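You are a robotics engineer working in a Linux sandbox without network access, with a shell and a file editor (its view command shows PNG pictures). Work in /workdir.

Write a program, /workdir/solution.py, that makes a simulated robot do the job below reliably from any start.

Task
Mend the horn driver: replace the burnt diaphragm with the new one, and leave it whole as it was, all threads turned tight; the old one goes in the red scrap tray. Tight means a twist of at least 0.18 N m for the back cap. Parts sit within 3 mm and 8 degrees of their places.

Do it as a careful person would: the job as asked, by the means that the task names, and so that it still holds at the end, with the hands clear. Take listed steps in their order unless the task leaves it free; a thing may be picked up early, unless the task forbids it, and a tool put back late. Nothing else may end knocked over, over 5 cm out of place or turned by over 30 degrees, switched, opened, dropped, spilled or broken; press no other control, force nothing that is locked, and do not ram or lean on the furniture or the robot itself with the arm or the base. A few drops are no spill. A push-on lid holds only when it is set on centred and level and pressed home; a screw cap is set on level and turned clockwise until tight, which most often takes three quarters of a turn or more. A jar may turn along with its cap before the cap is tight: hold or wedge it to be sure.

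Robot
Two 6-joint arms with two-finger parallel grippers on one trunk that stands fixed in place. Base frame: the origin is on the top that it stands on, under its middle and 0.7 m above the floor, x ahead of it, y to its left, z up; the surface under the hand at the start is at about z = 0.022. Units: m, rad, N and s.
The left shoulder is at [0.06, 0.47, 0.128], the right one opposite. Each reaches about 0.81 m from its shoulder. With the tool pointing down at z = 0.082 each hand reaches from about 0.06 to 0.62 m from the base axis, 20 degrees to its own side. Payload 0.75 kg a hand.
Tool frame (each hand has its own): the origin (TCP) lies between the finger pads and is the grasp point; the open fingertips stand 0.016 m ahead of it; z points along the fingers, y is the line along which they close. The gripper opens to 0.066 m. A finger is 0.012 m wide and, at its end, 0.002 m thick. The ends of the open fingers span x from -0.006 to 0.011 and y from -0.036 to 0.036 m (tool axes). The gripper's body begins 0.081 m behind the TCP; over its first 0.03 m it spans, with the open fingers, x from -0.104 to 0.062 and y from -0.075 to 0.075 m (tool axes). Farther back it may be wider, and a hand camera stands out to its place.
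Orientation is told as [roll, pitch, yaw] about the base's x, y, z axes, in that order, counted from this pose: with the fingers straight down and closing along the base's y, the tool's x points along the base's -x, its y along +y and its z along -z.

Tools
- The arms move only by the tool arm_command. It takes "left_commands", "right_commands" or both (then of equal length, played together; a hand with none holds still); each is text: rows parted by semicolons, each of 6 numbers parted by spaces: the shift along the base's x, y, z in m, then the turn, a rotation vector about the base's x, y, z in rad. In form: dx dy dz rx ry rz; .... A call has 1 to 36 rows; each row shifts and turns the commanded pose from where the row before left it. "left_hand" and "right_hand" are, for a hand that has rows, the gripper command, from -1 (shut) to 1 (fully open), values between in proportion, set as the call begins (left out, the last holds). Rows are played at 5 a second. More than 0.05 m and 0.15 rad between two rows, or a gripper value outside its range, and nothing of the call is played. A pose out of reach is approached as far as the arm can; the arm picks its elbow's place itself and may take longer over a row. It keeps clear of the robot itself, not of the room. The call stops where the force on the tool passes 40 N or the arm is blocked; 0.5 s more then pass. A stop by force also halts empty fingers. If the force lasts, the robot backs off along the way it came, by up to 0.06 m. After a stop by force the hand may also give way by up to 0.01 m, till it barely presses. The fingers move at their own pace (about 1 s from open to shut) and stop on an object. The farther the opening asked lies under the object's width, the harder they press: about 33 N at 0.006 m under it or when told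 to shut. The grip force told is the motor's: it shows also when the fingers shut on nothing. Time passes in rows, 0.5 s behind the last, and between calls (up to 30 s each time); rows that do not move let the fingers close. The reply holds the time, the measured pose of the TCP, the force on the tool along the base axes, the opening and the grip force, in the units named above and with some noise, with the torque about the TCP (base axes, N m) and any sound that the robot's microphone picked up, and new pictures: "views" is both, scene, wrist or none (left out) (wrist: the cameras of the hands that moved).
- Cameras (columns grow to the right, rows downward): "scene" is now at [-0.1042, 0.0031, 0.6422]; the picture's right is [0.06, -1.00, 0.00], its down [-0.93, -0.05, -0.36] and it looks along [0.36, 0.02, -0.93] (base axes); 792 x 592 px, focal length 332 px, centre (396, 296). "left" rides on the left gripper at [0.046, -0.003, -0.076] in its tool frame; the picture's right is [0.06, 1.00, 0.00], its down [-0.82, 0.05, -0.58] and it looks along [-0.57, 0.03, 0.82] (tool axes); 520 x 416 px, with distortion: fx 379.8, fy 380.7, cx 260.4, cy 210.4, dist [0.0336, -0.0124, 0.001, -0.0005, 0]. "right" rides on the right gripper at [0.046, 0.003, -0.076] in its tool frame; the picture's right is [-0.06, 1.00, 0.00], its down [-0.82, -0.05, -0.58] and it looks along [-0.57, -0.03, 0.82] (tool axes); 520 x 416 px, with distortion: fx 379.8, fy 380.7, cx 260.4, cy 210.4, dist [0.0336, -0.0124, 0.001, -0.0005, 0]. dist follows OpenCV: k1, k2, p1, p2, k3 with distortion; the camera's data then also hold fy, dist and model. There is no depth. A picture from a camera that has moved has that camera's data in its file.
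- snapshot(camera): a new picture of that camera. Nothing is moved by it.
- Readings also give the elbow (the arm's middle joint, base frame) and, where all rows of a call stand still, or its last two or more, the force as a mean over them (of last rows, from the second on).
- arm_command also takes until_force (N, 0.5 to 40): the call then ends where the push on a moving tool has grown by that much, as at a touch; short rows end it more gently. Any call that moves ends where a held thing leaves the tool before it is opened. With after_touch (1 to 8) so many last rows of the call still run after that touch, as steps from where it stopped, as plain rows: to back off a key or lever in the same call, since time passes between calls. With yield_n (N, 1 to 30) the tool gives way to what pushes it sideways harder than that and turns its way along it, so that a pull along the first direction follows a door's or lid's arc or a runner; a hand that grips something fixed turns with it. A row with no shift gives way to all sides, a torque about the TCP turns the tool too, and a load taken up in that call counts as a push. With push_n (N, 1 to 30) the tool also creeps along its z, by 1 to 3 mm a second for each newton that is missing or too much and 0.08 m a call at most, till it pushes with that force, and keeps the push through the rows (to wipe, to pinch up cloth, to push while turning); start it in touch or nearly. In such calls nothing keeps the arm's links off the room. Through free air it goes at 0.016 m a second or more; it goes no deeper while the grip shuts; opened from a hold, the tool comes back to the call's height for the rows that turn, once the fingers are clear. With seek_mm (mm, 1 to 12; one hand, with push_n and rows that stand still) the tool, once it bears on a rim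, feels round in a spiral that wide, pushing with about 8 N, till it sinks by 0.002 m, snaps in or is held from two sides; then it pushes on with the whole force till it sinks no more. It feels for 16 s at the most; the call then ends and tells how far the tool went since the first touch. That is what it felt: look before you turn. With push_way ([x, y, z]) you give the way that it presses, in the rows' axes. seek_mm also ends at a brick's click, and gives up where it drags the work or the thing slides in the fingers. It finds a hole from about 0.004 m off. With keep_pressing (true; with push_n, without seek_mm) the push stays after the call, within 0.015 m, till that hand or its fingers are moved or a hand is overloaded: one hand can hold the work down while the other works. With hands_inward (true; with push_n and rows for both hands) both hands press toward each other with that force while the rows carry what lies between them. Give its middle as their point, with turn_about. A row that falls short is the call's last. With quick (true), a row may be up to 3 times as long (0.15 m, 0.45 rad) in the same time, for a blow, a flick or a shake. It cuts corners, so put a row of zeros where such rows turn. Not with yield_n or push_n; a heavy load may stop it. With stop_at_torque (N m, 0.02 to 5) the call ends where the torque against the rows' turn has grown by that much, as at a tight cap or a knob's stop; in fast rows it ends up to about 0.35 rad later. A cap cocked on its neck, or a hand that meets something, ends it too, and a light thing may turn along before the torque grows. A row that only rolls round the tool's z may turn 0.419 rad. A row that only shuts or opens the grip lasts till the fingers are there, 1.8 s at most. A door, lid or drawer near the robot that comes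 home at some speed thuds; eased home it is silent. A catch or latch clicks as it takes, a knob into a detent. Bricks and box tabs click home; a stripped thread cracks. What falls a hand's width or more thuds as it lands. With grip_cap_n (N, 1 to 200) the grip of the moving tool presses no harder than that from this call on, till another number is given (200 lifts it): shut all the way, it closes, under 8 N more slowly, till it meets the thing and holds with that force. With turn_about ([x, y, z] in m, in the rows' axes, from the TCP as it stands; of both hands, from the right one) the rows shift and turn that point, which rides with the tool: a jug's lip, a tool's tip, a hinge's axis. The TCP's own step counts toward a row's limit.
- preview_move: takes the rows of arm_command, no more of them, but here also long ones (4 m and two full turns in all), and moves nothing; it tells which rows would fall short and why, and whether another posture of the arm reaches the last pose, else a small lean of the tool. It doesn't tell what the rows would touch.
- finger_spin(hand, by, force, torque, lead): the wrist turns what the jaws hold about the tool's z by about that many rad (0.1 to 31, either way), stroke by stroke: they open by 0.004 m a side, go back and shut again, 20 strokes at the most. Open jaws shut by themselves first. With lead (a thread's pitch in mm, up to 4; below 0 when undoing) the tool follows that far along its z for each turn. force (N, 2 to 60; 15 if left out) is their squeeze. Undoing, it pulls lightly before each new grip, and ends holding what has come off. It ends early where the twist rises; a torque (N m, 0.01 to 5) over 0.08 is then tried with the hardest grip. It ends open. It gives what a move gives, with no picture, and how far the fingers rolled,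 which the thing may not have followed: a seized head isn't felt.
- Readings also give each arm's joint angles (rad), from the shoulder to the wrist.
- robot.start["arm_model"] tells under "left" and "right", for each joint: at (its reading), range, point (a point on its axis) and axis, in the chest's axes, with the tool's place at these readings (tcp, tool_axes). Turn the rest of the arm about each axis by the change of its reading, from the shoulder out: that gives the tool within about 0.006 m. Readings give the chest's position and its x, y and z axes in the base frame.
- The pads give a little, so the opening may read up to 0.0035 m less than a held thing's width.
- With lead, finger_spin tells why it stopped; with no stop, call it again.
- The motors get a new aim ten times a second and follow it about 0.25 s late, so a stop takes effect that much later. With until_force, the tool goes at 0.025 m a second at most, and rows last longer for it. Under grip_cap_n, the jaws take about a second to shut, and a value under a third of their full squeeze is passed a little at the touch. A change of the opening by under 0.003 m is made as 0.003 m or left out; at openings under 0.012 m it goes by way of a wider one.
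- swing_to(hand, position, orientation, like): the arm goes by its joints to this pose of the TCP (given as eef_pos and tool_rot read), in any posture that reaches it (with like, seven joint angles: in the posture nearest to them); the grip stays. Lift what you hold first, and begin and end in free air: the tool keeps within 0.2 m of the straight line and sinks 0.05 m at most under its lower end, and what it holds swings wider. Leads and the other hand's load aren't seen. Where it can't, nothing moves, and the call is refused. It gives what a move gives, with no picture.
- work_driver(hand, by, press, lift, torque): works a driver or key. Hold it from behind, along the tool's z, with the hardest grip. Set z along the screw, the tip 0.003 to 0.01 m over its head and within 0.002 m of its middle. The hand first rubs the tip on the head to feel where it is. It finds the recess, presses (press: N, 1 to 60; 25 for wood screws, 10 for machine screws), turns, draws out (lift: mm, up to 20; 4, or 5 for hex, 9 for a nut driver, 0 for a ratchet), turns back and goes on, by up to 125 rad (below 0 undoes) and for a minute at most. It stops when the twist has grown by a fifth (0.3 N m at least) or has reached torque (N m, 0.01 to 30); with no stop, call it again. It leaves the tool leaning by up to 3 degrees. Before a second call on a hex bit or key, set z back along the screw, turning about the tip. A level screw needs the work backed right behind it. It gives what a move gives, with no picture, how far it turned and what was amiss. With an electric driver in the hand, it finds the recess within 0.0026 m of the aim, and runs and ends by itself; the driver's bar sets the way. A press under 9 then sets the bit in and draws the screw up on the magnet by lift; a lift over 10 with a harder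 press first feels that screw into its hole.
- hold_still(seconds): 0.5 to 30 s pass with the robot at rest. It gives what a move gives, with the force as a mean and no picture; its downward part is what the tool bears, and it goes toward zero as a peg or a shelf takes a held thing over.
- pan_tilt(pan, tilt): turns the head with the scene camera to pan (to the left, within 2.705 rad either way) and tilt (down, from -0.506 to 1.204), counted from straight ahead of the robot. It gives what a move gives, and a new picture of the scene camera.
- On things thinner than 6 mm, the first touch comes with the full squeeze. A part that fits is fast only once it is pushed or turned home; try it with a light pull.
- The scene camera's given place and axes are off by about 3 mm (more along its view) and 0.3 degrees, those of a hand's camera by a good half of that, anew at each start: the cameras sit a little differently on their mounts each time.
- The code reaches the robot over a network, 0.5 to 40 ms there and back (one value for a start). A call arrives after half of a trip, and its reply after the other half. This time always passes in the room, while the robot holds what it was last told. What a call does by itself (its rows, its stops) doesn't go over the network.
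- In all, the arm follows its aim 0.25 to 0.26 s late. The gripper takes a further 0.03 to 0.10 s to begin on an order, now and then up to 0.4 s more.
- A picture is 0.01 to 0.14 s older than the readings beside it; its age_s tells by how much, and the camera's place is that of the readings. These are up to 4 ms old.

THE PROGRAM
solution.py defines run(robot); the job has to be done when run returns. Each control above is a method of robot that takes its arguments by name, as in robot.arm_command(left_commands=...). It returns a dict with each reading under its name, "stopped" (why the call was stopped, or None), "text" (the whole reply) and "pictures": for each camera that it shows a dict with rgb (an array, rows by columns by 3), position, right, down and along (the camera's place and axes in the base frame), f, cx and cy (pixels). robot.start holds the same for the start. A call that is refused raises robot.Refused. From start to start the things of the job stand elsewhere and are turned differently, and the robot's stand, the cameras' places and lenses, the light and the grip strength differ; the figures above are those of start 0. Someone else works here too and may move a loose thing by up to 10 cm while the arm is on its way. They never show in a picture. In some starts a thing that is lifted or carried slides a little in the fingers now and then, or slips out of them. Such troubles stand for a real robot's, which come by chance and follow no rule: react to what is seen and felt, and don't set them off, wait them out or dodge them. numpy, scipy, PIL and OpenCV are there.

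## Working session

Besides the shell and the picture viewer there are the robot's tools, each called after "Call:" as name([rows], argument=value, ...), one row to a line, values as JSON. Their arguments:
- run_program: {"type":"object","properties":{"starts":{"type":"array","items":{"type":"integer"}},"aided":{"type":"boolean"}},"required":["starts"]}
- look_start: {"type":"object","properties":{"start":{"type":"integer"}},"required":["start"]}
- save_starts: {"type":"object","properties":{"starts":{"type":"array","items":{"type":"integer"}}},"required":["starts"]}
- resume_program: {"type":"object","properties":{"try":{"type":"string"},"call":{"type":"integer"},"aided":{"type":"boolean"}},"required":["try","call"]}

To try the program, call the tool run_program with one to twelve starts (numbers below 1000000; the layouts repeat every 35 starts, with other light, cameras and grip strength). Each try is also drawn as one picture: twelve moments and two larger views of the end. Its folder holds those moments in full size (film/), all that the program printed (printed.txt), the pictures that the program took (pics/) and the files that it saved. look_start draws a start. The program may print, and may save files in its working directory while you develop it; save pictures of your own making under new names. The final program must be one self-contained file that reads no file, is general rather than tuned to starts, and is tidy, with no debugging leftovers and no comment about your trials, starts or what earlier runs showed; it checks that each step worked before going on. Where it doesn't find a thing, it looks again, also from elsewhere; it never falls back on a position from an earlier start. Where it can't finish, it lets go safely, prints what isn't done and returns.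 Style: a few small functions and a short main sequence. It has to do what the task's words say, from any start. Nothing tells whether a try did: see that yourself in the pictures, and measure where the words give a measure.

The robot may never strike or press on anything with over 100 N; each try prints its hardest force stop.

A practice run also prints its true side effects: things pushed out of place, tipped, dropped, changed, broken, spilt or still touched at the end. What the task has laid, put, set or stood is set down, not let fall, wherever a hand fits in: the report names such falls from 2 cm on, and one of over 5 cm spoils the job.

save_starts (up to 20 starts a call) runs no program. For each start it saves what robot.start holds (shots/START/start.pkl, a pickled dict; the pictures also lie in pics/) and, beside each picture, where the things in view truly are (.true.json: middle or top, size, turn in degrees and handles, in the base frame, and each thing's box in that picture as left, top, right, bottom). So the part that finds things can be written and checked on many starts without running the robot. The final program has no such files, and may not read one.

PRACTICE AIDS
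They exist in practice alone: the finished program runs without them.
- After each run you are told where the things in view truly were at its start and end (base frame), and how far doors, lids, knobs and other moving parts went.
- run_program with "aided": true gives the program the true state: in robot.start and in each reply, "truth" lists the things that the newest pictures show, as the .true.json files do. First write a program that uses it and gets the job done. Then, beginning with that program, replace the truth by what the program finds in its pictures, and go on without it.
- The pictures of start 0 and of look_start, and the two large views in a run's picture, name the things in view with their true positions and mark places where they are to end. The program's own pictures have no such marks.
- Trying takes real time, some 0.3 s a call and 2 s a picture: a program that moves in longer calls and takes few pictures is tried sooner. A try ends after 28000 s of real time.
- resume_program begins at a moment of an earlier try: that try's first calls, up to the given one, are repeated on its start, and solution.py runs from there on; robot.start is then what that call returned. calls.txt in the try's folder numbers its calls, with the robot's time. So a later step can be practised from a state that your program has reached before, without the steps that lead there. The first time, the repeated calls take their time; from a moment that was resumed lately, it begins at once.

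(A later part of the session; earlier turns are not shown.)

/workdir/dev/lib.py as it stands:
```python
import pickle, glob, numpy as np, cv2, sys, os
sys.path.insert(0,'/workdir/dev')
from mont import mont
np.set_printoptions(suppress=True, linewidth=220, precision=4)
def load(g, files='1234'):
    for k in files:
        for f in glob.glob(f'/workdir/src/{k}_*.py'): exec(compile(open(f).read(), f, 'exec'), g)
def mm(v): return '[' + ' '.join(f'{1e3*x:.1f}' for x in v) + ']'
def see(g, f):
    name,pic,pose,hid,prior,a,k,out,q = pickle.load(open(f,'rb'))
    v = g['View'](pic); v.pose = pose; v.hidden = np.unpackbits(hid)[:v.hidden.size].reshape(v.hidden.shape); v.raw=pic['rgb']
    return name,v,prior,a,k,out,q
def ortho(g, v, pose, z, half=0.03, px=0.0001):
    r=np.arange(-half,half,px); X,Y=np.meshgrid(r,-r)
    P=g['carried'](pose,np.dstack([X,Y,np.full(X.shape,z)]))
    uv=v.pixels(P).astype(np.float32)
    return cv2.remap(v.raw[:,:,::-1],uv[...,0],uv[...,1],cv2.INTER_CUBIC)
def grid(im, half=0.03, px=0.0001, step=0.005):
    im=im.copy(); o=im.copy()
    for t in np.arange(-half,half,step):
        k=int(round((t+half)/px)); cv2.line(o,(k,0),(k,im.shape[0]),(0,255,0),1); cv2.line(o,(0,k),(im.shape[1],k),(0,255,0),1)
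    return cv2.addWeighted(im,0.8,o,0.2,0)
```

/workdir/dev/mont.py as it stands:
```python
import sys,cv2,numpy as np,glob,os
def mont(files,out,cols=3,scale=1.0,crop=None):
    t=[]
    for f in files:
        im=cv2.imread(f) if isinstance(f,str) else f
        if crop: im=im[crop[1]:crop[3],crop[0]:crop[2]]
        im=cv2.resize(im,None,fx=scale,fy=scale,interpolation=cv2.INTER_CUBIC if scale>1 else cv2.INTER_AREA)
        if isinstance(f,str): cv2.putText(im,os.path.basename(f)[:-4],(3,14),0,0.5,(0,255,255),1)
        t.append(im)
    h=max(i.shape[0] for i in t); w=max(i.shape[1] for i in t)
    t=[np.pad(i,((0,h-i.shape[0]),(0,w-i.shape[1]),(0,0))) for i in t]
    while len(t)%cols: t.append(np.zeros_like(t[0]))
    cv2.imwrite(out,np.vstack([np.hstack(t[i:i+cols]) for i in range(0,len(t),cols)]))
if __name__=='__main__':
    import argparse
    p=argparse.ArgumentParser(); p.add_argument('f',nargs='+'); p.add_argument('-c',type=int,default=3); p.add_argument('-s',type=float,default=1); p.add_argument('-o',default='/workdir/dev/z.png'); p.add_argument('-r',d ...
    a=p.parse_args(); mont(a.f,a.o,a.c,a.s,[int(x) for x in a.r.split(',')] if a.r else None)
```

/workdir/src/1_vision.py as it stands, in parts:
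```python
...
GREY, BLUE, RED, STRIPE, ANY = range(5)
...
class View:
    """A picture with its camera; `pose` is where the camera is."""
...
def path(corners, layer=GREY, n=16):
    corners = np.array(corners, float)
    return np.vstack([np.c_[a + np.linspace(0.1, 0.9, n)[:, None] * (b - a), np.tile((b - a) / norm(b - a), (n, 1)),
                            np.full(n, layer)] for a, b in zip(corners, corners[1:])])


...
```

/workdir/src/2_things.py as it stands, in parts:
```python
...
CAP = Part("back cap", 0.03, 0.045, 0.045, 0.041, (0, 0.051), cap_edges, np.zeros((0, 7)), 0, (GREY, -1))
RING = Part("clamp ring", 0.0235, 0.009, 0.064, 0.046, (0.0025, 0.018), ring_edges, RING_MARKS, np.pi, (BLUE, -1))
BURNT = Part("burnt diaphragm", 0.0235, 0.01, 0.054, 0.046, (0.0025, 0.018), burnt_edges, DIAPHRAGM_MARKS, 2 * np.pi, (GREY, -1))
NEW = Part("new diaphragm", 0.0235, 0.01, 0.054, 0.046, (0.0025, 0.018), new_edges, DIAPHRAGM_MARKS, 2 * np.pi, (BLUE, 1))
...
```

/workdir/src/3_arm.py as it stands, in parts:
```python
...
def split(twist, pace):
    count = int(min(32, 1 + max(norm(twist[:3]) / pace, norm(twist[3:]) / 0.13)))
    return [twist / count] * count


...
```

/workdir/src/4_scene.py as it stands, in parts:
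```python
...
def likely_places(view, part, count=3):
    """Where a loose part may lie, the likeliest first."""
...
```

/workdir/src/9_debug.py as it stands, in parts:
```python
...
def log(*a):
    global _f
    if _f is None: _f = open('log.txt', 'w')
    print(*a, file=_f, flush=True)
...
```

```bash
cd /workdir/runs; tail -n 12 016_start7/log.txt | cut -c1-400; ls 016_start7 016_start7/film | head -120 | tr '\n' ' '; python3 - <<'E'
import pickle
m,rec=pickle.load(open('016_start7/rec.pkl','rb'))
for r in rec[-3:]: print(r[0],r[1],r[2]); print(r[3]['text']); print(r[3]['stopped'])
E
grep -v '^      T' 016_start4/log.txt | tail -n 12 | cut -c1-190; grep 'T new' 016_start4/log.txt; grep -n -B3 -A3 'T new' 016_start4/log.txt | cut -c1-150
```

```text
205 300s r d[0.7 1.6 -0.0 8.2 -3.5 -0.0] -> [255.5 -6.5 20.6] [1.7 1.1] 2.17 F 0.7 2.1 -1.1 Mz -0.03 w 0.0657 0.1 
206 301s r d[-0.5 0.2 0.0 0.0 0.0 1.2] -> [255.6 -6.3 20.7] [0.0 -0.0] 2.17 F 0.3 1.0 -1.3 Mz 0.0 w 0.0657 0.0 
207 303s r d[-0.5 0.2 0.0 0.0 0.0 1.2] -> [255.5 -6.0 21.0] [-0.5 -2.8] 2.169 F 0.1 2.3 -0.1 Mz -0.01 w 0.0657 0.1 
208 304s r d[-0.4 0.2 0.0 0.0 0.0 0.8] -> [255.5 -6.0 21.1] [-0.5 -2.8] 2.169 F 1.7 3.7 0.0 Mz -0.03 w 0.0657 0.0 
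209 305s r d[-0.4 0.2 0.0 0.0 0.0 0.8] -> [255.1 -5.9 21.2] [-0.5 -2.8] 2.169 F 1.0 3.2 -0.9 Mz -0.04 w 0.0657 0.0 
   miss [-0.0 -0.1 0.0 -2.6 1.1 5.5] at [256.3 -7.8 17.3]
   210 see clamp ring q 1.00 [257.6 -9.7 -0.5] tilt[-0.9 12.4] yaw -0.970 moved [-0.1 0.3 0.2]
   miss [-0.1 0.2 0.2 -2.6 1.1 4.1] at [256.3 -7.8 17.3]
211 307s r d[0.0 0.0 0.0 0.0 0.0 0.0] hand=-0.09 -> [255.1 -6.0 21.2] [-0.5 -2.8] 2.169 F 1.2 2.4 0.2 Mz 0.04 w 0.0449 23.6 
212 310s r d[0.0 0.0 30.0 0.0 0.0 0.0] -> [256.0 -4.6 51.3] [1.1 -1.7] 2.168 F -1.0 -1.1 0.2 Mz -0.02 w 0.0295 0.0 stopped in row 8 (right hand): the held thing left the tool; the commanded pose is now the measured one stopped in row 8 (right hand): the held thing left the tool; the commanded pose is now the measured one
   213 see clamp ring q 0.21 [256.7 -16.6 27.3] tilt[44.5 33.9] yaw -2.413 moved [-1.8 -8.3 -2.3]
!! TROUBLE in pick the clamp ring is not where it should be
016_start7: calls.txt film film.png fit005.png fit011.png fit016.png fit022.png fit028.png fit034.png fit045.png fit056.png fit060.png fit063.png fit068.png fit074.png fit079.png fit085.png fit091.png fit098.png fit104.png fit112.png fit117.png fit124.png fit128.png fit131.png fit134.png fit142.png fit147.png fit157.png fit163.png fit166.png fit170.png fit177.png fit181.png fit183.png fit186.png fit197.png fit203.png fit210.png fit213.png log.txt pics printed.txt rec.pkl scene151.pkl scene190.pkl see011_dri.pkl see016_bac.pkl see016_dri.pkl see022_bac.pkl see022_dri.pkl see028_bac.pkl see028_dri.pkl see034_bac.pkl see034_dri.pkl see045_bac.pkl see045_dri.pkl see056_bac.pkl see056_dri.pkl see060_bac.pkl see060_dri.pkl see063_bac.pkl see063_dri.pkl see068_bac.pkl see074_bac.pkl see079_bac.pkl see085_cla.pkl see085_dri.pkl see091_cla.pkl see091_dri.pkl see098_cla.pkl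 see098_dri.pkl see104_cla.pkl see112_cla.pkl see117_cla.pkl see124_bur.pkl see124_dri.pkl see128_bur.pkl see128_dri.pkl see131_bur.pkl see131_dri.pkl see134_bur.pkl see142_bur.pkl see147_bur.pkl see157_new.pkl see163_new.pkl see166_new.pkl see170_new.pkl see177_dri.pkl see177_new.pkl see181_dri.pkl see181_new.pkl see183_dri.pkl see183_new.pkl see186_dri.pkl see186_new.pkl see197_cla.pkl see203_cla.pkl see210_cla.pkl see213_cla.pkl solution.py  016_start7/film: 00_0s.png 01_23s.png 02_38s.png 03_62s.png 04_81s.png 05_104s.png 06_124s.png 07_155s.png 08_182s.png 09_227s.png 10_255s.png 11_310s.png 211 arm_command {'right_hand': -0.09090909090909094, 'right_commands': '0.00000 0.00000 0.00000 0.00000 0.00000 0.00000; 0.00000 0.00000 0.00000 0.00000 0.00000 0.00000; 0.00000 0.00000 0.00000 0.00000 0.00000 0.00000; 0.00000 0.00000 0.00000 0.00000 0.00000 0.00000'}
clock: 307.2
left_eef_pos: [0.1676, 0.2549, 0.2692]
left_tool_rot: [0.056, 0.016, -1.618]
left_contact_force: [-0.1, 0.3, -0.7]
left_mean force: [-0.33, 0.14, 0.19]
left_moment: [0.1, -0.02, 0.03]
left_gripper_width: 0.0657
left_grip_force: 0.0
left_joint angles: [1.154, -0.391, 0.0, 1.826, -0.058, 1.696, -0.475]
left_elbow: [0.0361, 0.5241, 0.428]
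right_eef_pos: [0.2551, -0.006, 0.0212]
right_tool_rot: [-0.002, -0.002, 2.169]
right_contact_force: [1.2, 2.4, 0.2]
right_mean force: [0.96, 2.74, -0.13]
right_moment: [0.01, -0.02, 0.04]
right_gripper_width: 0.0449
right_grip_force: 23.6
right_joint angles: [1.173, 0.634, 0.0, 1.326, 0.0, 1.182, -0.997]
right_elbow: [0.1469, -0.2619, 0.335]
right joints allow a turn about the tool's z of: [4.014, -1.92]
chest position: [0.0, 0.0002, 0.128]
chest axes: [[1.0, 0.0, 0.0], [0.0, 1.0, 0.0], [0.0, 0.0, 1.0]]
head pan, tilt: [0.0, 1.201]
None
212 arm_command {'right_commands': '0.00116 0.00276 0.00972 0.01752 -0.00736 0.00000; 0.00000 -0.00000 0.00500 -0.00000 -0.00000 0.00000; 0.00000 -0.00000 0.00500 -0.00000 -0.00000 0.00000; 0.00000 -0.00000 0.00500 -0.00000 -0.00000 0.00000; 0.00000 -0.00000 0.00500 -0.00000 -0.00000 0.00000; 0.00000 -0.00000 0.00500 -0.00000 -0.00000 0.00000; 0.00000 -0.00000 0.00500 -0.00000 -0.00000 0.00000; 0.00000 0.00000 0.00000 0.00000 0.00000 0.00000; -0.00116 -0.00276 -0.00972 -0.01752 0.00736 -0.00000'}
clock: 309.5
left_eef_pos: [0.1677, 0.2549, 0.2692]
left_tool_rot: [0.056, 0.016, -1.618]
left_contact_force: [-0.2, -0.3, -0.6]
left_moment: [0.02, 0.0, 0.02]
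left_gripper_width: 0.0657
left_grip_force: 0.0
left_joint angles: [1.154, -0.391, 0.0, 1.826, -0.058, 1.696, -0.475]
left_elbow: [0.0361, 0.5241, 0.428]
right_eef_pos: [0.256, -0.0046, 0.0513]
right_tool_rot: [0.0, -0.002, 2.168]
right_contact_force: [-1.0, -1.1, 0.2]
right_moment: [0.12, 0.01, -0.02]
right_gripper_width: 0.0295
right_grip_force: 0.0
right_joint angles: [1.173, 0.6, 0.0, 1.278, 0.0, 1.262, -0.997]
right_elbow: [0.145, -0.2679, 0.342]
right joints allow a turn about the tool's z of: [4.014, -1.92]
chest position: [0.0, 0.0002, 0.128]
chest axes: [[1.0, 0.0, 0.0], [0.0, 1.0, 0.0], [0.0, 0.0, 1.0]]
head pan, tilt: [0.0, 1.201]
stopped in row 8 (right hand): the held thing left the tool; the commanded pose is now the measured one
stopped in row 8 (right hand): the held thing left the tool; the commanded pose is now the measured one
213 snapshot {'camera': 'right'}
taken
None
158 238s l d[0.2 -1.1 0.0 -5.4 -1.2 0.0] -> [131.4 133.4 83.2] [-2.0 10.0] 3.14 F 0.8 -3.1 0.3 Mz -0.02 w 0.0661 0.1 
159 240s l d[-0.1 0.7 -0.0 3.4 0.7 0.0] -> [131.0 134.0 83.3] [0.0 7.0] 3.14 F -0.4 -0.4 -1.5 Mz -0.06 w 0.0661 0.0 
   miss [0.5 0.0 -0.3 7.0 -0.0 1.6] at [131.0 134.0 83.3]
   160 see new diaphragm q 0.91 [131.5 135.2 4.6] tilt[38.4 -15.4] yaw -0.193 moved [-2.5 1.2 -0.4]
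161 241s l d[-2.0 1.7 -30.7 7.0 -0.7 -191.6] -> [130.0 134.3 60.0] [-0.9 16.5] 2.95 F 0.5 0.3 2.0 Mz -0.01 w 0.0661 0.1 
162 242s l d[1.3 -2.4 7.0 -18.5 -4.3 2.7] -> [129.3 134.6 59.8] [3.1 15.7] 2.946 F 0.1 0.1 -1.7 Mz -0.02 w 0.0661 0.0 
163 244s l d[-0.2 1.1 -17.2 14.4 2.9 0.2] -> [129.5 135.8 44.1] [2.4 1.6] 2.946 F 1.0 -4.2 -1.3 Mz 0.01 w 0.0661 0.0 
164 245s l d[-0.5 -0.0 -1.3 -4.3 -0.9 -1.5] -> [128.0 135.8 42.3] [1.0 4.9] 2.946 F -0.6 1.3 -1.3 Mz 0.01 w 0.0661 0.0 
165 246s l d[0.9 0.2 0.0 0.0 0.0 2.8] -> [130.1 136.2 42.7] [3.3 6.5] 2.953 F -0.6 -0.8 -0.9 Mz -0.01 w 0.0661 0.1 
   miss [-1.1 -0.5 -0.1 6.5 -3.3 -4.7] at [130.1 136.2 42.7]
   166 see new diaphragm q 0.06 [129.2 140.4 10.2] tilt[52.6 -22.6] yaw 0.190 moved [-2.2 5.2 5.5]
!! TROUBLE in pick the new diaphragm is not where it should be
      T new diaphragm [0.134, 0.13, 0.01] -107.0 0
      T new diaphragm [0.122, 0.143, 0.01] -106.0 0
      T new diaphragm [0.098, 0.167, 0.01] -103.0 0
1-## survey
2-1 3s l d[-118.0 237.0 0.9 -16.5 5.6 -1565.7] -> [170.3 258.8 267.0] [23.0 0.1] -1.567 F 1.7 -2.9 2.0 Mz 0.01 w 0.0661 0.0 
3:      T new diaphragm [0.134, 0.13, 0.01] -107.0 0
4-      T back cap [0.14, -0.05, 0.067] -90.0 0
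5-2 4s l d[1.1 -3.7 -2.0 5.5 4.7 -1.1] -> [170.0 258.6 266.2] [28.0 -1.9] -1.569 F -0.9 0.8 -0.6 Mz 0.01 w 0.0661 0.0 
6-3 7s r d[-142.2 80.6 6.8 12.6 -4.7 1568.7] -> [172.0 -260.0 258.6] [14.0 3.9] 1.565 F 0.2 0.7 -1.0 Mz 0.03 w 0.0661 0.1 
--
244-   miss [0.5 0.0 -0.3 7.0 -0.0 1.6] at [131.0 134.0 83.3]
245-   160 see new diaphragm q 0.91 [131.5 135.2 4.6] tilt[38.4 -15.4] yaw -0.193 moved [-2.5 1.2 -0.4]
246-161 241s l d[-2.0 1.7 -30.7 7.0 -0.7 -191.6] -> [130.0 134.3 60.0] [-0.9 16.5] 2.95 F 0.5 0.3 2.0 Mz -0.01 w 0.0661 0.1 
247:      T new diaphragm [0.122, 0.143, 0.01] -106.0 0
248-162 242s l d[1.3 -2.4 7.0 -18.5 -4.3 2.7] -> [129.3 134.6 59.8] [3.1 15.7] 2.946 F 0.1 0.1 -1.7 Mz -0.02 w 0.0661 0.0 
249:      T new diaphragm [0.098, 0.167, 0.01] -103.0 0
250-163 244s l d[-0.2 1.1 -17.2 14.4 2.9 0.2] -> [129.5 135.8 44.1] [2.4 1.6] 2.946 F 1.0 -4.2 -1.3 Mz 0.01 w 0.0661 0.0 
251-164 245s l d[-0.5 -0.0 -1.3 -4.3 -0.9 -1.5] -> [128.0 135.8 42.3] [1.0 4.9] 2.946 F -0.6 1.3 -1.3 Mz 0.01 w 0.0661 0.0 
252-165 246s l d[0.9 0.2 0.0 0.0 0.0 2.8] -> [130.1 136.2 42.7] [3.3 6.5] 2.953 F -0.6 -0.8 -0.9 Mz -0.01 w 0.0661 0.1 
```

View /workdir/runs/016_start7/fit213.png

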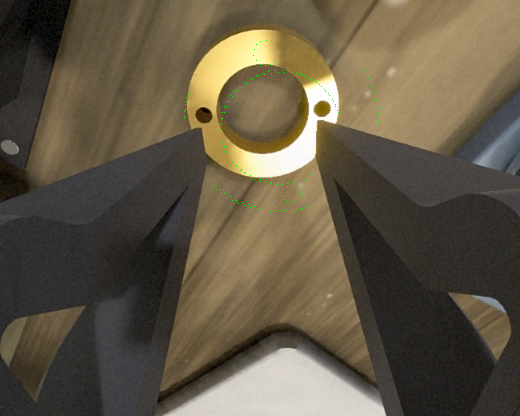

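```bash
cd /workdir/runs; python3 - <<'E'
import sys,pickle,glob,cv2,numpy as np
sys.path.insert(0,'/workdir/dev')
from mont import mont
ims=[]
for s in (0,1,2,5,7,10):
    f=sorted(glob.glob(f'016_start{s}/see*_bur.pkl'))[-2]
    ims.append(cv2.imread(f.replace('see','fit')[:-8]+'.png'))
mont(ims,'/workdir/dev/z.png',3,1)
ims=[]
for s in (0,1,6,10):
    f=sorted(glob.glob(f'016_start{s}/scene*.pkl'))[0]
    ims.append(cv2.resize(pickle.load(open(f,'rb'))['rgb'][100:430,170:630,::-1],None,fx=1.7,fy=1.7,interpolation=cv2.INTER_CUBIC))
mont(ims,'/workdir/dev/z2.png',2,1)
E
```

```text
(no output)
```

View /workdir/dev/z.png

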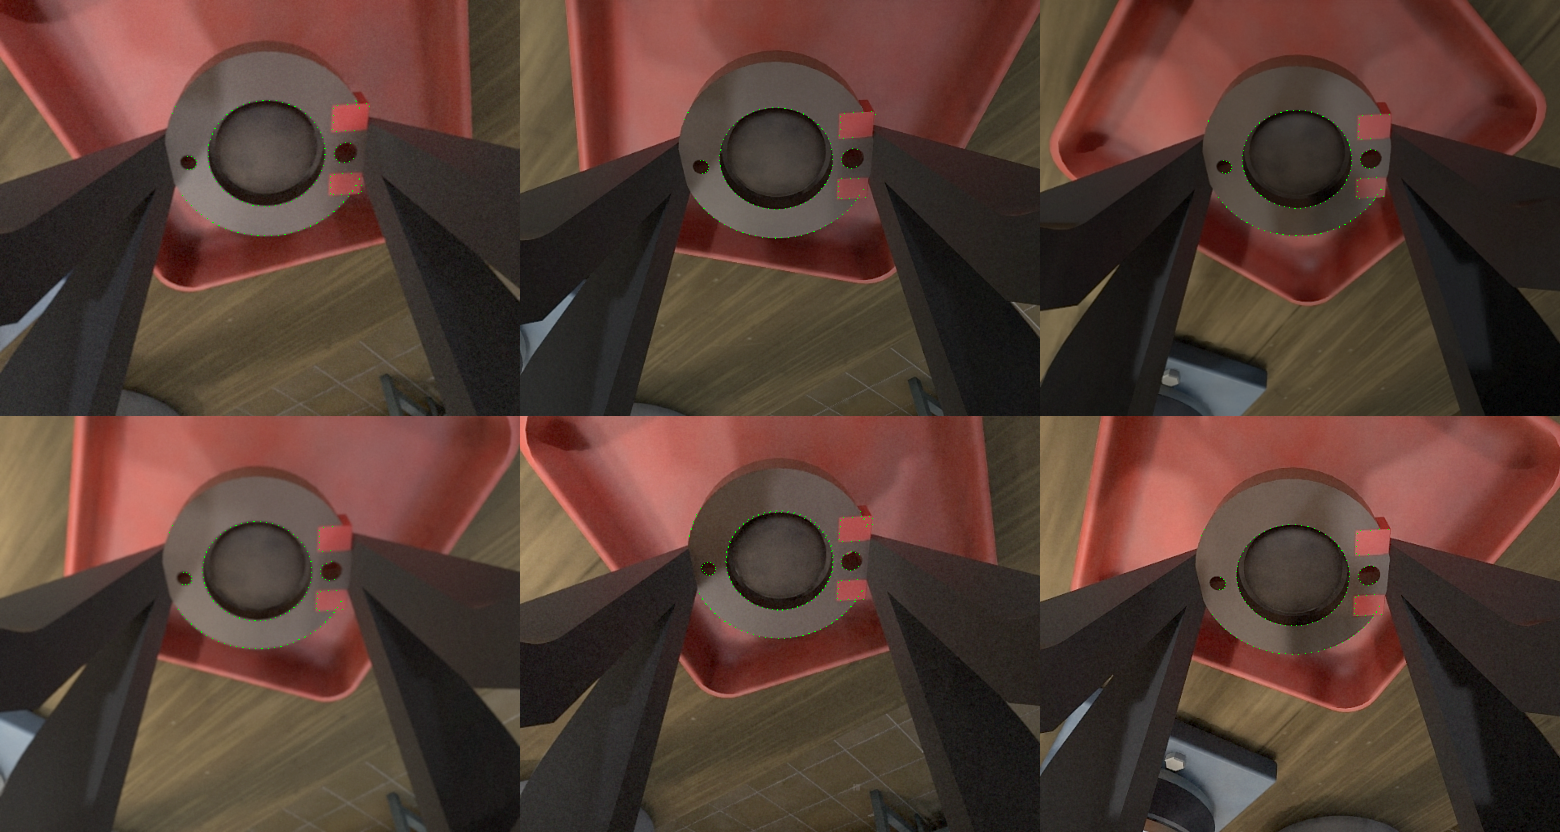

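View /workdir/dev/z2.png

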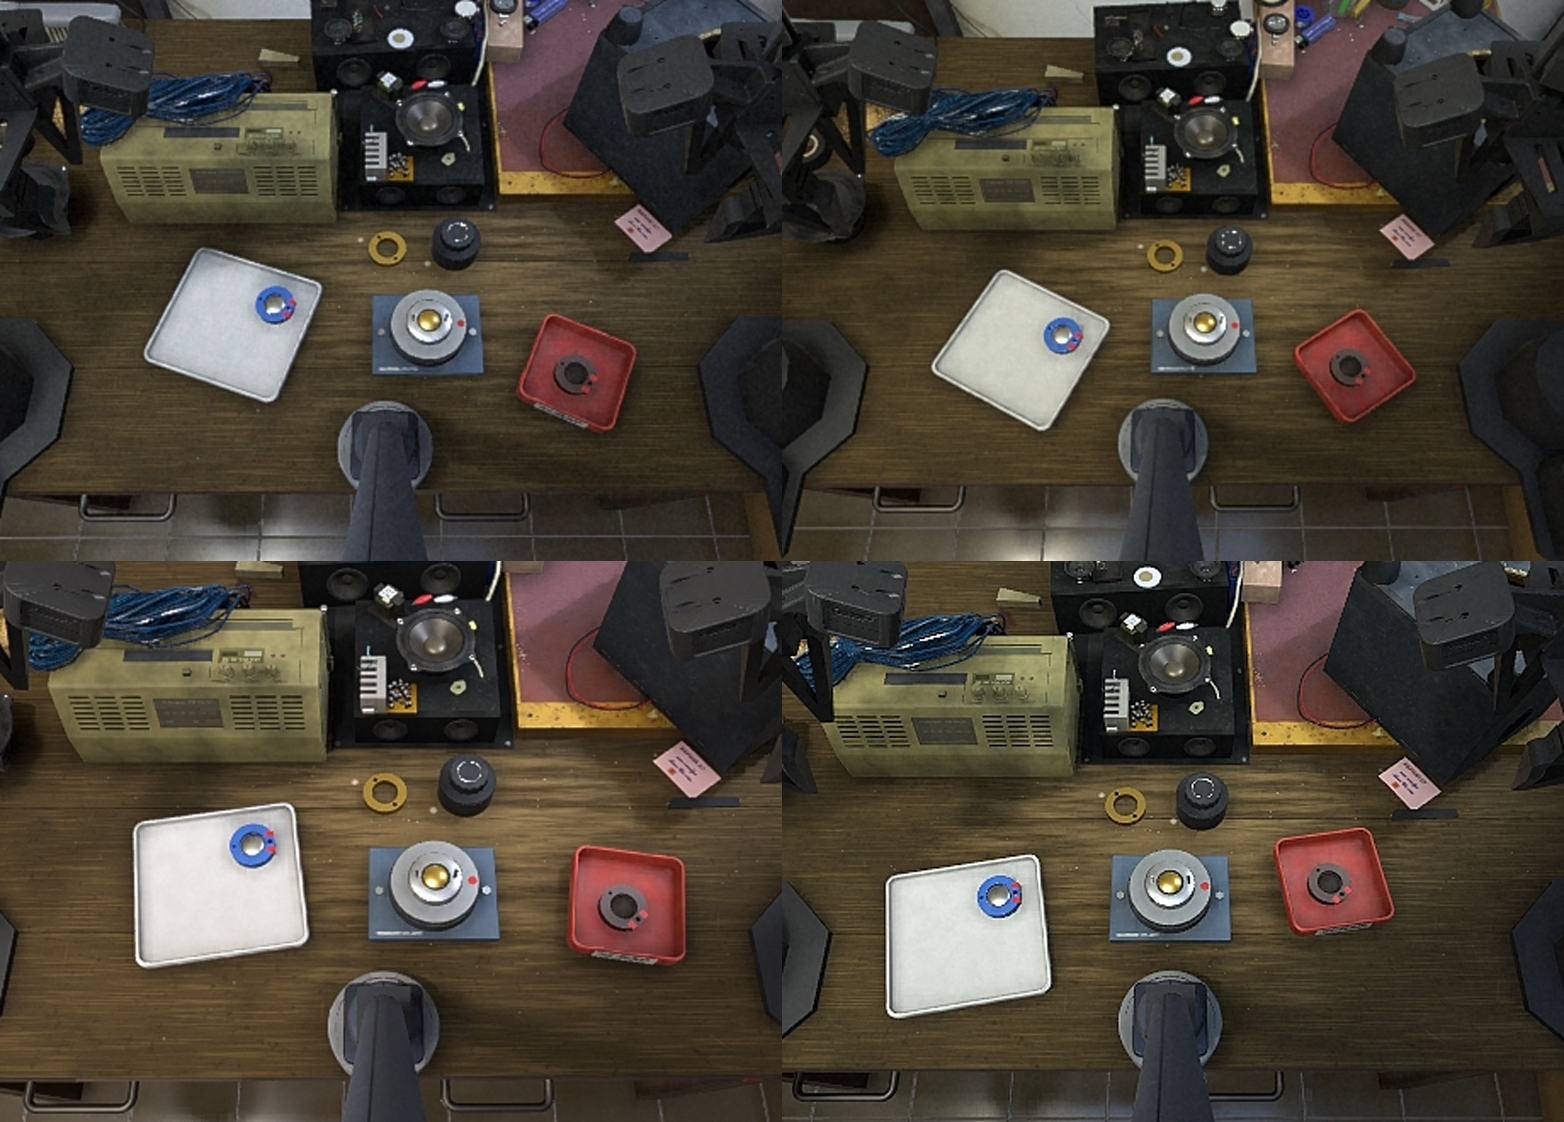

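```bash
cd /workdir; cat > dev/s1.py <<'E'
from lib import *
load(globals())
import re
for d in sorted(glob.glob('/workdir/runs/016_start*')):
    f=sorted(glob.glob(d+'/scene*.pkl'))[0]; n=int(f[-7:-4])
    T={}
    for l in open(d+'/log.txt'):
        m=re.match(r'(\d+) \d+s',l)
        if m and int(m[1])>n: break
        m=re.match(r'\s+T (.*) \[(.*)\]',l)
        if m: T[m[1]]=np.array(eval(m[2]))
    v=View(pickle.load(open(f,'rb')))
    print(d[-8:],end=' ')
    for p,cols in ((CAP,[(GREY,-1),(BLUE,1)]),(RING,[(BLUE,-1),(GREY,1)]),(BURNT,[(GREY,-1),(RED,-1)]),(NEW,[(BLUE,1)])):
        t=[T[k] for k in T if k.split()[0]==p.name.split()[0] or p.name in k][0]
        for c in cols:
            p.colour=c
            r=list(likely_places(v,p,5))
            print(p.name[:3],c[0],' '.join(('*' if norm(a-t[:2])<.015 else '')+'%.2f'%s for a,s in r[:3]),end=' | ')
    print()
E
python3 dev/s1.py
```

```text
6_start0 bac 0 0.29 0.26 0.24 | bac 1 *0.60 0.59 0.54 | cla 1 *1.15 0.67 0.43 | cla 0 *0.57 0.55 0.54 | bur 0 0.73 0.72 0.41 | bur 2 *1.02 0.58 0.34 | new 1 *1.97 1.03 0.60 | 
6_start1 bac 0 0.30 0.25 0.25 | bac 1 0.62 0.57 0.49 | cla 1 *0.98 0.67 0.51 | cla 0 0.69 0.54 0.48 | bur 0 0.84 0.38 0.38 | bur 2 *1.02 0.59 0.24 | new 1 *2.10 1.02 0.59 | 
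_start10 bac 0 0.39 0.30 0.22 | bac 1 *0.70 0.70 0.62 | cla 1 *0.97 0.81 0.51 | cla 0 0.81 0.61 0.58 | bur 0 0.96 0.45 *0.37 | bur 2 *1.36 0.78 0.28 | new 1 *2.51 1.38 0.66 | 
_start11 bac 0 0.36 0.27 0.26 | bac 1 *0.71 0.67 0.53 | cla 1 *1.17 0.67 0.54 | cla 0 0.78 0.57 0.55 | bur 0 0.93 0.48 0.41 | bur 2 *1.05 0.87 0.30 | new 1 *2.63 1.05 0.69 | 
6_start2 bac 0 0.35 0.30 0.27 | bac 1 *0.72 0.66 0.61 | cla 1 *1.05 0.87 0.50 | cla 0 0.71 0.58 0.49 | bur 0 0.91 0.41 0.37 | bur 2 *1.31 0.77 0.34 | new 1 *2.42 1.35 0.66 | 
6_start4 bac 0 0.30 0.26 0.24 | bac 1 *0.65 0.56 0.55 | cla 1 *0.95 0.61 0.51 | cla 0 0.62 0.52 0.50 | bur 0 0.84 0.56 0.40 | bur 2 *1.11 0.67 0.31 | new 1 *2.25 1.13 0.64 | 
6_start5 bac 0 0.30 0.29 0.27 | bac 1 *0.71 0.66 0.54 | cla 1 *0.94 0.58 0.57 | cla 0 0.66 0.58 0.53 | bur 0 0.94 0.75 0.49 | bur 2 *1.07 0.64 0.37 | new 1 *2.32 1.07 0.67 | 
6_start6 bac 0 0.32 0.25 0.23 | bac 1 0.62 *0.62 0.52 | cla 1 *1.04 0.70 0.49 | cla 0 0.56 0.49 0.48 | bur 0 0.74 0.73 0.41 | bur 2 *1.09 0.75 0.44 | new 1 *2.28 1.16 0.62 | 
6_start7 bac 0 0.26 0.26 0.25 | bac 1 *0.74 0.53 0.49 | cla 1 *1.07 0.71 0.54 | cla 0 0.63 0.52 0.51 | bur 0 0.92 0.41 0.38 | bur 2 *1.09 0.72 0.35 | new 1 *2.42 1.08 0.68 | 
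6_start9 bac 0 0.27 0.25 0.19 | bac 1 0.60 0.54 0.45 | cla 1 *1.06 0.57 0.52 | cla 0 0.60 0.52 0.49 | bur 0 0.79 0.36 0.34 | bur 2 *0.97 0.56 0.26 | new 1 *2.00 0.94 0.58 | 
```

```bash
cd /workdir/runs; for d in 016_start*; do echo "$d"; grep -E 'LINEUP|DOWN|SEATED' $d/log.txt | tr -s ' ' | tr '\n' ' ' | sed 's/ LINEUP/\nL/g;s/ DOWN/ D/g;s/ SEATED/ S/g' | grep -v '^$'; done; grep -h -E '^[0-9]+ [0-9]+s' 01[456]*/log.txt | sed -E 's/.* w [0-9.]+ [0-9.]+ //' | sed -E 's/[-0-9.]+/N/g' | sort | uniq -c | sort -rn | head
```

```text
016_start0
L [-0.4 -0.7 -22.7 -8.2 0.9 -3.8] 
L [0.1 0.4 -23.0 -6.2 -1.6 3.6]  D [-0.1 -0.4 -0.4 12.4 14.8 -3.6]  S [0.0 -0.4 0.5 2.6 5.7 0.4] 
L [-0.1 -0.0 -13.2 4.4 -4.3 3.6]  D [-0.7 -2.0 -7.6 -35.2 -2.5 5.5]  S [0.5 -0.0 0.2 -7.4 2.3 -12.2] 
L [0.3 0.2 -26.2 0.5 3.5 -3.5]  D [-0.1 0.1 -0.0 0.4 -2.5 4.6]  S [0.0 0.2 0.3 2.4 -3.5 0.0] 
016_start1
L [0.3 -0.6 -22.3 -5.8 -4.8 1.1]  D [0.7 -0.4 0.0 19.1 -0.1 -4.7]  S [0.6 -0.5 0.4 5.5 -0.1 -1.4] 
L [-0.2 -0.5 -13.5 -13.4 7.1 -5.8]  D [0.0 0.1 -0.1 1.7 2.4 6.4]  S [-0.2 -0.1 -0.1 7.8 9.3 3.5] 
L [0.3 -0.5 -26.6 -11.4 -2.5 2.7]  D [-0.2 0.2 -0.2 -0.2 -2.0 3.8]  S [-0.2 0.3 0.1 2.1 -2.3 -0.0] 
016_start10
L [0.0 -0.2 -22.5 -5.2 -6.3 -1.6]  D [0.3 0.5 -0.0 9.6 -1.0 -1.4]  S [0.2 0.6 0.4 7.9 -0.0 -4.6] 
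L [-0.1 -0.0 -13.6 10.4 3.2 -2.3]  D [0.7 0.3 -0.4 -8.1 4.8 -5.9]  S [0.5 0.4 -0.3 -3.1 -3.5 -0.5] 
L [0.2 -0.9 -25.7 -2.4 -1.2 0.2] 
L [0.6 1.1 -26.5 6.1 -3.1 -1.8] 
L [0.4 0.0 -26.9 2.2 -0.8 -0.2]  D [-0.8 0.5 -0.8 20.4 33.6 -3.7]  S [-0.5 0.6 0.3 -6.1 -11.1 -0.0] 
016_start11
L [0.6 -0.8 -23.7 -3.1 -0.7 7.2] 
L [-0.5 0.2 -23.8 3.6 -0.9 -4.1]  D [0.6 -0.0 -3.0 22.1 4.8 -2.9]  S [0.2 0.1 0.4 0.3 -11.8 2.6] 
L [-0.1 -0.5 -12.6 6.5 -3.7 2.7]  D [0.5 -0.7 -1.1 -13.2 1.5 5.3]  S [0.2 -0.5 0.0 8.8 11.8 2.8] 
L [0.3 -0.8 -25.3 -17.7 4.3 -0.5] 
L [0.0 -1.2 -25.8 -22.1 6.2 0.0] 
L [-0.7 -1.0 -26.4 -22.3 5.3 0.7] 
L [0.3 0.3 -25.1 1.9 2.1 -2.1]  D [-0.7 0.3 -0.8 23.3 24.0 -3.2]  S [-0.4 0.6 0.6 -4.4 -8.4 0.0] 
016_start2
L [-0.4 -0.2 -22.6 7.3 4.7 -5.6]  D [0.2 0.4 0.2 10.1 13.5 -4.2]  S [0.4 0.1 0.8 -4.8 -4.9 1.3] 
L [-0.0 0.0 -13.5 2.5 1.3 5.9]  D [0.3 -0.7 -0.0 1.2 2.1 2.3]  S [-0.3 0.0 -0.0 -5.4 4.4 14.5] 
L [0.7 -0.6 -26.7 -6.7 4.6 -4.4] 
L [-0.2 -0.6 -27.0 -7.4 4.1 -5.5]  D [-0.8 0.3 -1.3 38.6 32.1 -4.9]  S [-0.4 0.4 0.6 -4.1 -8.2 -0.0] 
016_start4
016_start5
L [-0.3 1.3 -23.7 -4.7 1.0 6.8] 
L [-0.1 0.2 -22.9 -7.7 0.2 -2.4]  D [0.5 -0.3 -0.2 14.3 3.2 3.0]  S [0.5 -0.5 0.1 -0.9 -5.6 2.6] 
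L [-0.2 2.1 -11.1 13.0 2.6 -1.8] 
L [0.2 0.5 -13.1 1.0 0.7 1.1]  D [0.4 -0.1 0.2 11.6 0.8 -9.1]  S [0.0 -0.2 0.5 -2.1 9.5 -5.7] 
L [0.5 -0.1 -26.9 -10.3 3.1 0.9]  D [-0.1 0.2 0.4 -6.1 -4.7 -4.3]  S [-0.2 0.4 1.1 -3.9 -7.0 0.0] 
016_start6
L [-0.5 0.2 -23.8 -0.7 1.3 7.3]  D [-0.1 -0.2 -1.0 18.4 20.2 13.4]  S [0.1 -0.2 0.8 8.9 -6.7 12.9] 
L [-0.8 -0.4 -12.7 -0.6 2.9 7.0] 
L [0.2 -0.5 -12.7 -4.6 -3.5 -0.0]  D [0.1 -0.2 0.0 2.8 -8.9 -0.4]  S [-0.2 0.0 0.1 1.9 8.5 -1.6] 
L [0.0 -0.8 -25.8 -7.0 -0.1 0.6]  D [-0.8 0.6 -1.1 36.0 30.4 -1.2]  S [-0.4 0.7 0.7 -6.4 -9.0 -0.0] 
016_start7
L [-0.3 0.2 -23.4 11.3 3.3 1.5]  D [-0.0 -0.1 -0.2 9.5 7.2 1.5]  S [0.1 0.2 0.1 0.6 -0.3 4.9] 
016_start9
L [-0.9 0.7 -23.1 2.0 4.5 -1.1] 
L [0.8 -0.6 -23.3 0.6 3.4 -1.8] 
L [0.0 0.1 -23.7 3.5 0.8 -3.8]  D [-0.1 0.6 -3.3 31.9 14.5 -2.8]  S [0.1 0.3 0.4 2.0 -2.8 -2.7] 
L [0.4 -0.2 -12.6 -3.8 3.5 -0.4]  D [0.5 0.4 -0.1 6.8 -0.1 -8.5]  S [0.3 0.5 0.0 0.4 4.8 -9.6] 
L [0.4 -0.9 -25.7 -12.0 2.3 -3.1] 
L [-0.1 -0.8 -25.9 -10.8 3.0 -4.3]  D [-0.4 0.4 0.1 -6.5 -9.9 -6.3]  S [-0.4 0.5 0.5 -4.5 -9.2 -0.0] 
   4089 
      4  left hand out of reach, approached as far as the arm can: row N (row N: the arm is stretched; short by N m and N rad)
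      2  left hand out of reach, approached as far as the arm can: row N (row N: joint N at its end (N is at the shoulder); short by N m and N rad)
      1 stopped in row N (right hand): the held thing left the tool; the commanded pose is now the measured one stopped in row N (right hand): the held thing left the tool; the commanded pose is now the measured one
```

```bash
cd /workdir/runs; grep -n -E 'out of reach' 01[456]*/log.txt | cut -c1-260; grep -v '^      T' 016_start0/log.txt | grep -B14 -A8 'DOWN \[-0.7 -2.0' | cut -c1-170;  grep -v '^      T' 016_start9/log.txt | grep -B8 -A3 'DOWN \[-0.1 0.6' | cut -c1-170; grep -v '^      T' 016_start11/log.txt | grep -B8 -A3 'DOWN \[0.6 -0.0' | cut -c1-170
```

```text
014_start0/log.txt:2:1 2s l d[0.0 0.0 35.4 0.0 0.0 0.0] -> [350.0 44.7 239.7] [11.9 -21.0] -0.003 F -1.1 2.7 -0.7 Mz 0.01 w 0.066 0.1  left hand out of reach, approached as far as the arm can: row 6 (row 6: the arm is stretched; short by 0.004 m and 0.0 rad)
014_start3/log.txt:2:1 2s l d[0.0 0.0 35.1 0.0 0.0 0.0] -> [288.4 14.3 246.1] [11.9 -23.0] -0.004 F -1.0 0.9 -1.3 Mz 0.01 w 0.0661 0.1  left hand out of reach, approached as far as the arm can: row 8 (row 8: joint 5 at its end (1 is at the shoulder); short by 
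015_start0/log.txt:2:1 2s l d[0.0 0.0 35.4 0.0 0.0 0.0] -> [350.1 44.7 239.3] [13.9 -22.0] -0.003 F -1.3 3.0 -0.9 Mz 0.01 w 0.066 0.1  left hand out of reach, approached as far as the arm can: row 6 (row 6: the arm is stretched; short by 0.004 m and 0.0 rad)
015_start3/log.txt:2:1 2s l d[0.0 0.0 35.1 0.0 0.0 0.0] -> [288.0 15.0 247.8] [10.9 -21.0] -0.004 F -2.3 3.4 -2.2 Mz 0.01 w 0.0661 0.1  left hand out of reach, approached as far as the arm can: row 8 (row 8: joint 5 at its end (1 is at the shoulder); short by 
016_start0/log.txt:2:1 2s l d[0.0 0.0 35.4 0.0 0.0 0.0] -> [350.2 44.5 238.6] [13.9 -22.0] -0.003 F -1.3 3.0 -0.9 Mz -0.02 w 0.066 0.1  left hand out of reach, approached as far as the arm can: row 6 (row 6: the arm is stretched; short by 0.005 m and 0.0 rad)
016_start9/log.txt:2:1 2s l d[0.0 0.0 35.6 0.1 -0.2 -0.5] -> [288.2 4.2 233.2] [8.9 -21.0] -0.003 F 0.3 0.2 0.0 Mz -0.03 w 0.0661 0.1  left hand out of reach, approached as far as the arm can: row 5 (row 5: the arm is stretched; short by 0.005 m and 0.0 rad)
   miss [-0.1 0.3 0.6 -0.1 -0.9 -3.7] at [139.5 -50.9 117.8]
   234 see driver q 0.86 [141.9 -49.9 0.0] tilt[-0.1 -0.1] yaw -0.002 moved [0.4 0.3 0.0]
   234 see clamp ring q 0.94 [141.2 -50.6 99.7] tilt[4.7 -0.5] yaw 0.013 moved [-0.1 0.1 0.4]
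235 349s r d[0.3 0.5 -22.7 0.8 0.9 -10.2] -> [137.7 -45.6 87.3] [-44.2 7.9] -3.117 F 0.9 1.2 -0.7 Mz 0.03 w 0.0449 32.8 
236 351s r d[-0.6 1.3 3.7 -1.2 -0.1 1.3] -> [136.1 -45.4 90.4] [-46.3 12.9] -3.117 F 0.6 0.4 -1.8 Mz -0.05 w 0.0449 33.1 
237 352s r d[1.0 1.0 -0.0 5.9 -0.8 -1.6] -> [136.3 -44.7 90.9] [-45.3 10.9] -3.117 F -0.5 -0.7 -1.2 Mz 0.01 w 0.0449 33.2 
238 353s r d[0.7 -0.1 0.0 0.0 0.0 -1.6] -> [137.2 -44.4 91.3] [-45.2 8.9] -3.117 F -0.1 -1.0 -1.8 Mz -0.02 w 0.0449 33.2 
   miss [-0.1 -0.1 -0.2 5.8 -6.8 -1.2] at [139.6 -50.7 95.2]
   239 see driver q 0.78 [141.8 -50.1 0.0] tilt[0.5 -0.7] yaw 0.002 moved [0.2 0.1 0.0]
   239 see clamp ring q 0.97 [141.7 -50.2 77.2] tilt[4.4 4.4] yaw -0.000 moved [0.3 0.1 0.0]
   LINEUP [-0.1 -0.0 -13.2 4.4 -4.3 3.6]
240 356s r d[-0.3 -0.4 -14.0 23.1 -2.3 3.5] -> [137.9 -43.3 86.0] [-48.2 -29.2] -3.116 F -0.3 -2.0 8.4 Mz -0.01 w 0.0449 32.7 
   241 see driver q 0.80 [141.4 -50.4 -0.2] tilt[0.3 -0.1] yaw 0.007 moved [-0.2 -0.2 -0.2]
   241 see clamp ring q 0.97 [142.3 -48.2 71.6] tilt[2.4 -35.2] yaw -0.002 moved [-0.3 0.0 -0.6]
   DOWN [-0.7 -2.0 -7.6 -35.2 -2.5 5.5]
242 357s r d[0.0 0.0 0.0 0.0 0.0 0.0] hand=1.00 -> [137.9 -42.1 85.5] [-47.0 -36.3] -3.115 F 0.0 -0.5 2.3 Mz -0.02 w 0.066 0.0 
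243 359s r d[0.3 -0.1 25.0 0.3 -1.4 -3.2] -> [138.4 -42.7 104.7] [-50.5 -26.0] -3.122 F 0.8 3.3 0.8 Mz 0.0 w 0.066 0.0 
   244 see driver q 0.85 [141.7 -50.0 0.4] tilt[0.5 0.2] yaw 0.000 moved [0.1 0.2 0.4]
   244 see clamp ring q 0.83 [141.1 -50.2 63.8] tilt[-2.3 -7.4] yaw 0.015 moved [-0.5 0.0 -0.2]
   SEATED [0.5 -0.0 0.2 -7.4 2.3 -12.2]
## pick back cap
245 362s r d[0.0 0.0 41.6 -0.2 -1.9 -4.8] -> [137.8 -41.3 145.3] [-51.6 -20.0] -3.122 F -0.3 4.2 0.8 Mz -0.02 w 0.066 0.1 
246 365s r d[121.6 -44.0 1.0 32.7 19.1 -1053.9] -> [259.1 -87.7 148.9] [-58.2 6.3] 2.103 F -1.9 -4.4 -1.6 Mz 0.03 w 0.066 0.1 
197 285s l d[0.8 -0.8 0.0 -4.3 -0.7 1.4] -> [142.5 -42.8 100.6] [-0.5 14.0] -3.108 F -0.7 1.2 -1.9 Mz 0.01 w 0.0444 32.8 
   miss [0.1 -0.0 -0.6 3.8 3.3 -5.7] at [136.4 -47.8 95.0]
   198 see driver q 0.82 [139.3 -48.2 -0.1] tilt[-0.2 0.0] yaw -0.007 moved [0.3 -0.0 -0.1]
   198 see new diaphragm q 0.90 [139.1 -48.3 77.7] tilt[-0.8 3.5] yaw -0.003 moved [0.3 -0.1 0.0]
   LINEUP [0.0 0.1 -23.7 3.5 0.8 -3.8]
199 288s l d[-0.1 0.4 -24.7 -14.8 -2.4 0.2] -> [142.0 -43.0 80.5] [-3.0 32.9] -3.112 F -0.4 -1.2 0.5 Mz 0.04 w 0.0444 32.7 
   200 see driver q 0.79 [138.6 -48.5 -0.1] tilt[-0.0 0.9] yaw -0.001 moved [-0.5 -0.3 -0.1]
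   200 see new diaphragm q 0.83 [139.2 -48.8 57.3] tilt[-14.6 31.9] yaw -0.005 moved [0.1 -0.2 -0.4]
   DOWN [-0.1 0.6 -3.3 31.9 14.5 -2.8]
201 290s l d[0.0 0.0 0.0 0.0 0.0 0.0] hand=1.00 -> [142.6 -43.2 80.5] [-6.0 32.8] -3.112 F 0.2 -2.2 0.9 Mz 0.02 w 0.0655 0.1 
202 292s l d[0.0 0.0 25.0 0.0 -0.1 0.2] -> [143.4 -43.6 101.8] [-8.0 32.8] -3.11 F 0.0 -3.6 0.0 Mz 0.01 w 0.0655 0.0 
   203 see driver q 0.83 [139.4 -47.7 -0.1] tilt[-0.8 -0.4] yaw -0.012 moved [0.3 0.5 -0.1]
194 286s l d[0.2 1.1 0.0 5.1 0.7 0.7] -> [134.8 -53.1 97.1] [2.0 -3.0] 3.129 F 0.7 -2.1 -0.1 Mz 0.01 w 0.0445 33.3 
   miss [-0.2 0.0 -1.1 3.1 1.4 -1.7] at [140.5 -46.7 96.2]
   195 see driver q 0.81 [143.2 -46.8 0.1] tilt[0.1 -0.1] yaw -0.010 moved [0.2 -0.1 0.1]
   195 see new diaphragm q 0.91 [143.5 -46.9 77.8] tilt[0.9 3.6] yaw -0.004 moved [0.5 -0.3 -0.3]
   LINEUP [-0.5 0.2 -23.8 3.6 -0.9 -4.1]
196 289s l d[-0.5 0.4 -24.7 -11.0 -1.6 -0.9] -> [133.3 -52.9 76.4] [0.1 9.0] 3.131 F 0.4 -1.8 -0.3 Mz 0.01 w 0.0445 32.5 
   197 see driver q 0.76 [142.5 -46.8 -0.2] tilt[-0.3 0.7] yaw -0.005 moved [-0.5 -0.2 -0.2]
   197 see new diaphragm q 0.86 [142.3 -46.6 57.0] tilt[-4.8 22.1] yaw -0.005 moved [-0.1 0.1 -0.2]
   DOWN [0.6 -0.0 -3.0 22.1 4.8 -2.9]
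198 291s l d[0.0 0.0 0.0 0.0 0.0 0.0] hand=1.00 -> [133.6 -53.1 76.3] [-1.9 10.0] 3.131 F -0.3 -2.4 0.0 Mz -0.01 w 0.0655 0.1 
199 293s l d[0.0 0.0 25.0 0.0 0.0 0.0] -> [133.3 -52.7 98.4] [2.1 7.0] 3.131 F -0.6 -3.4 0.6 Mz 0.01 w 0.0655 0.1 
   200 see driver q 0.84 [143.3 -46.3 0.3] tilt[-0.6 0.4] yaw -0.009 moved [0.3 0.3 0.3]
```

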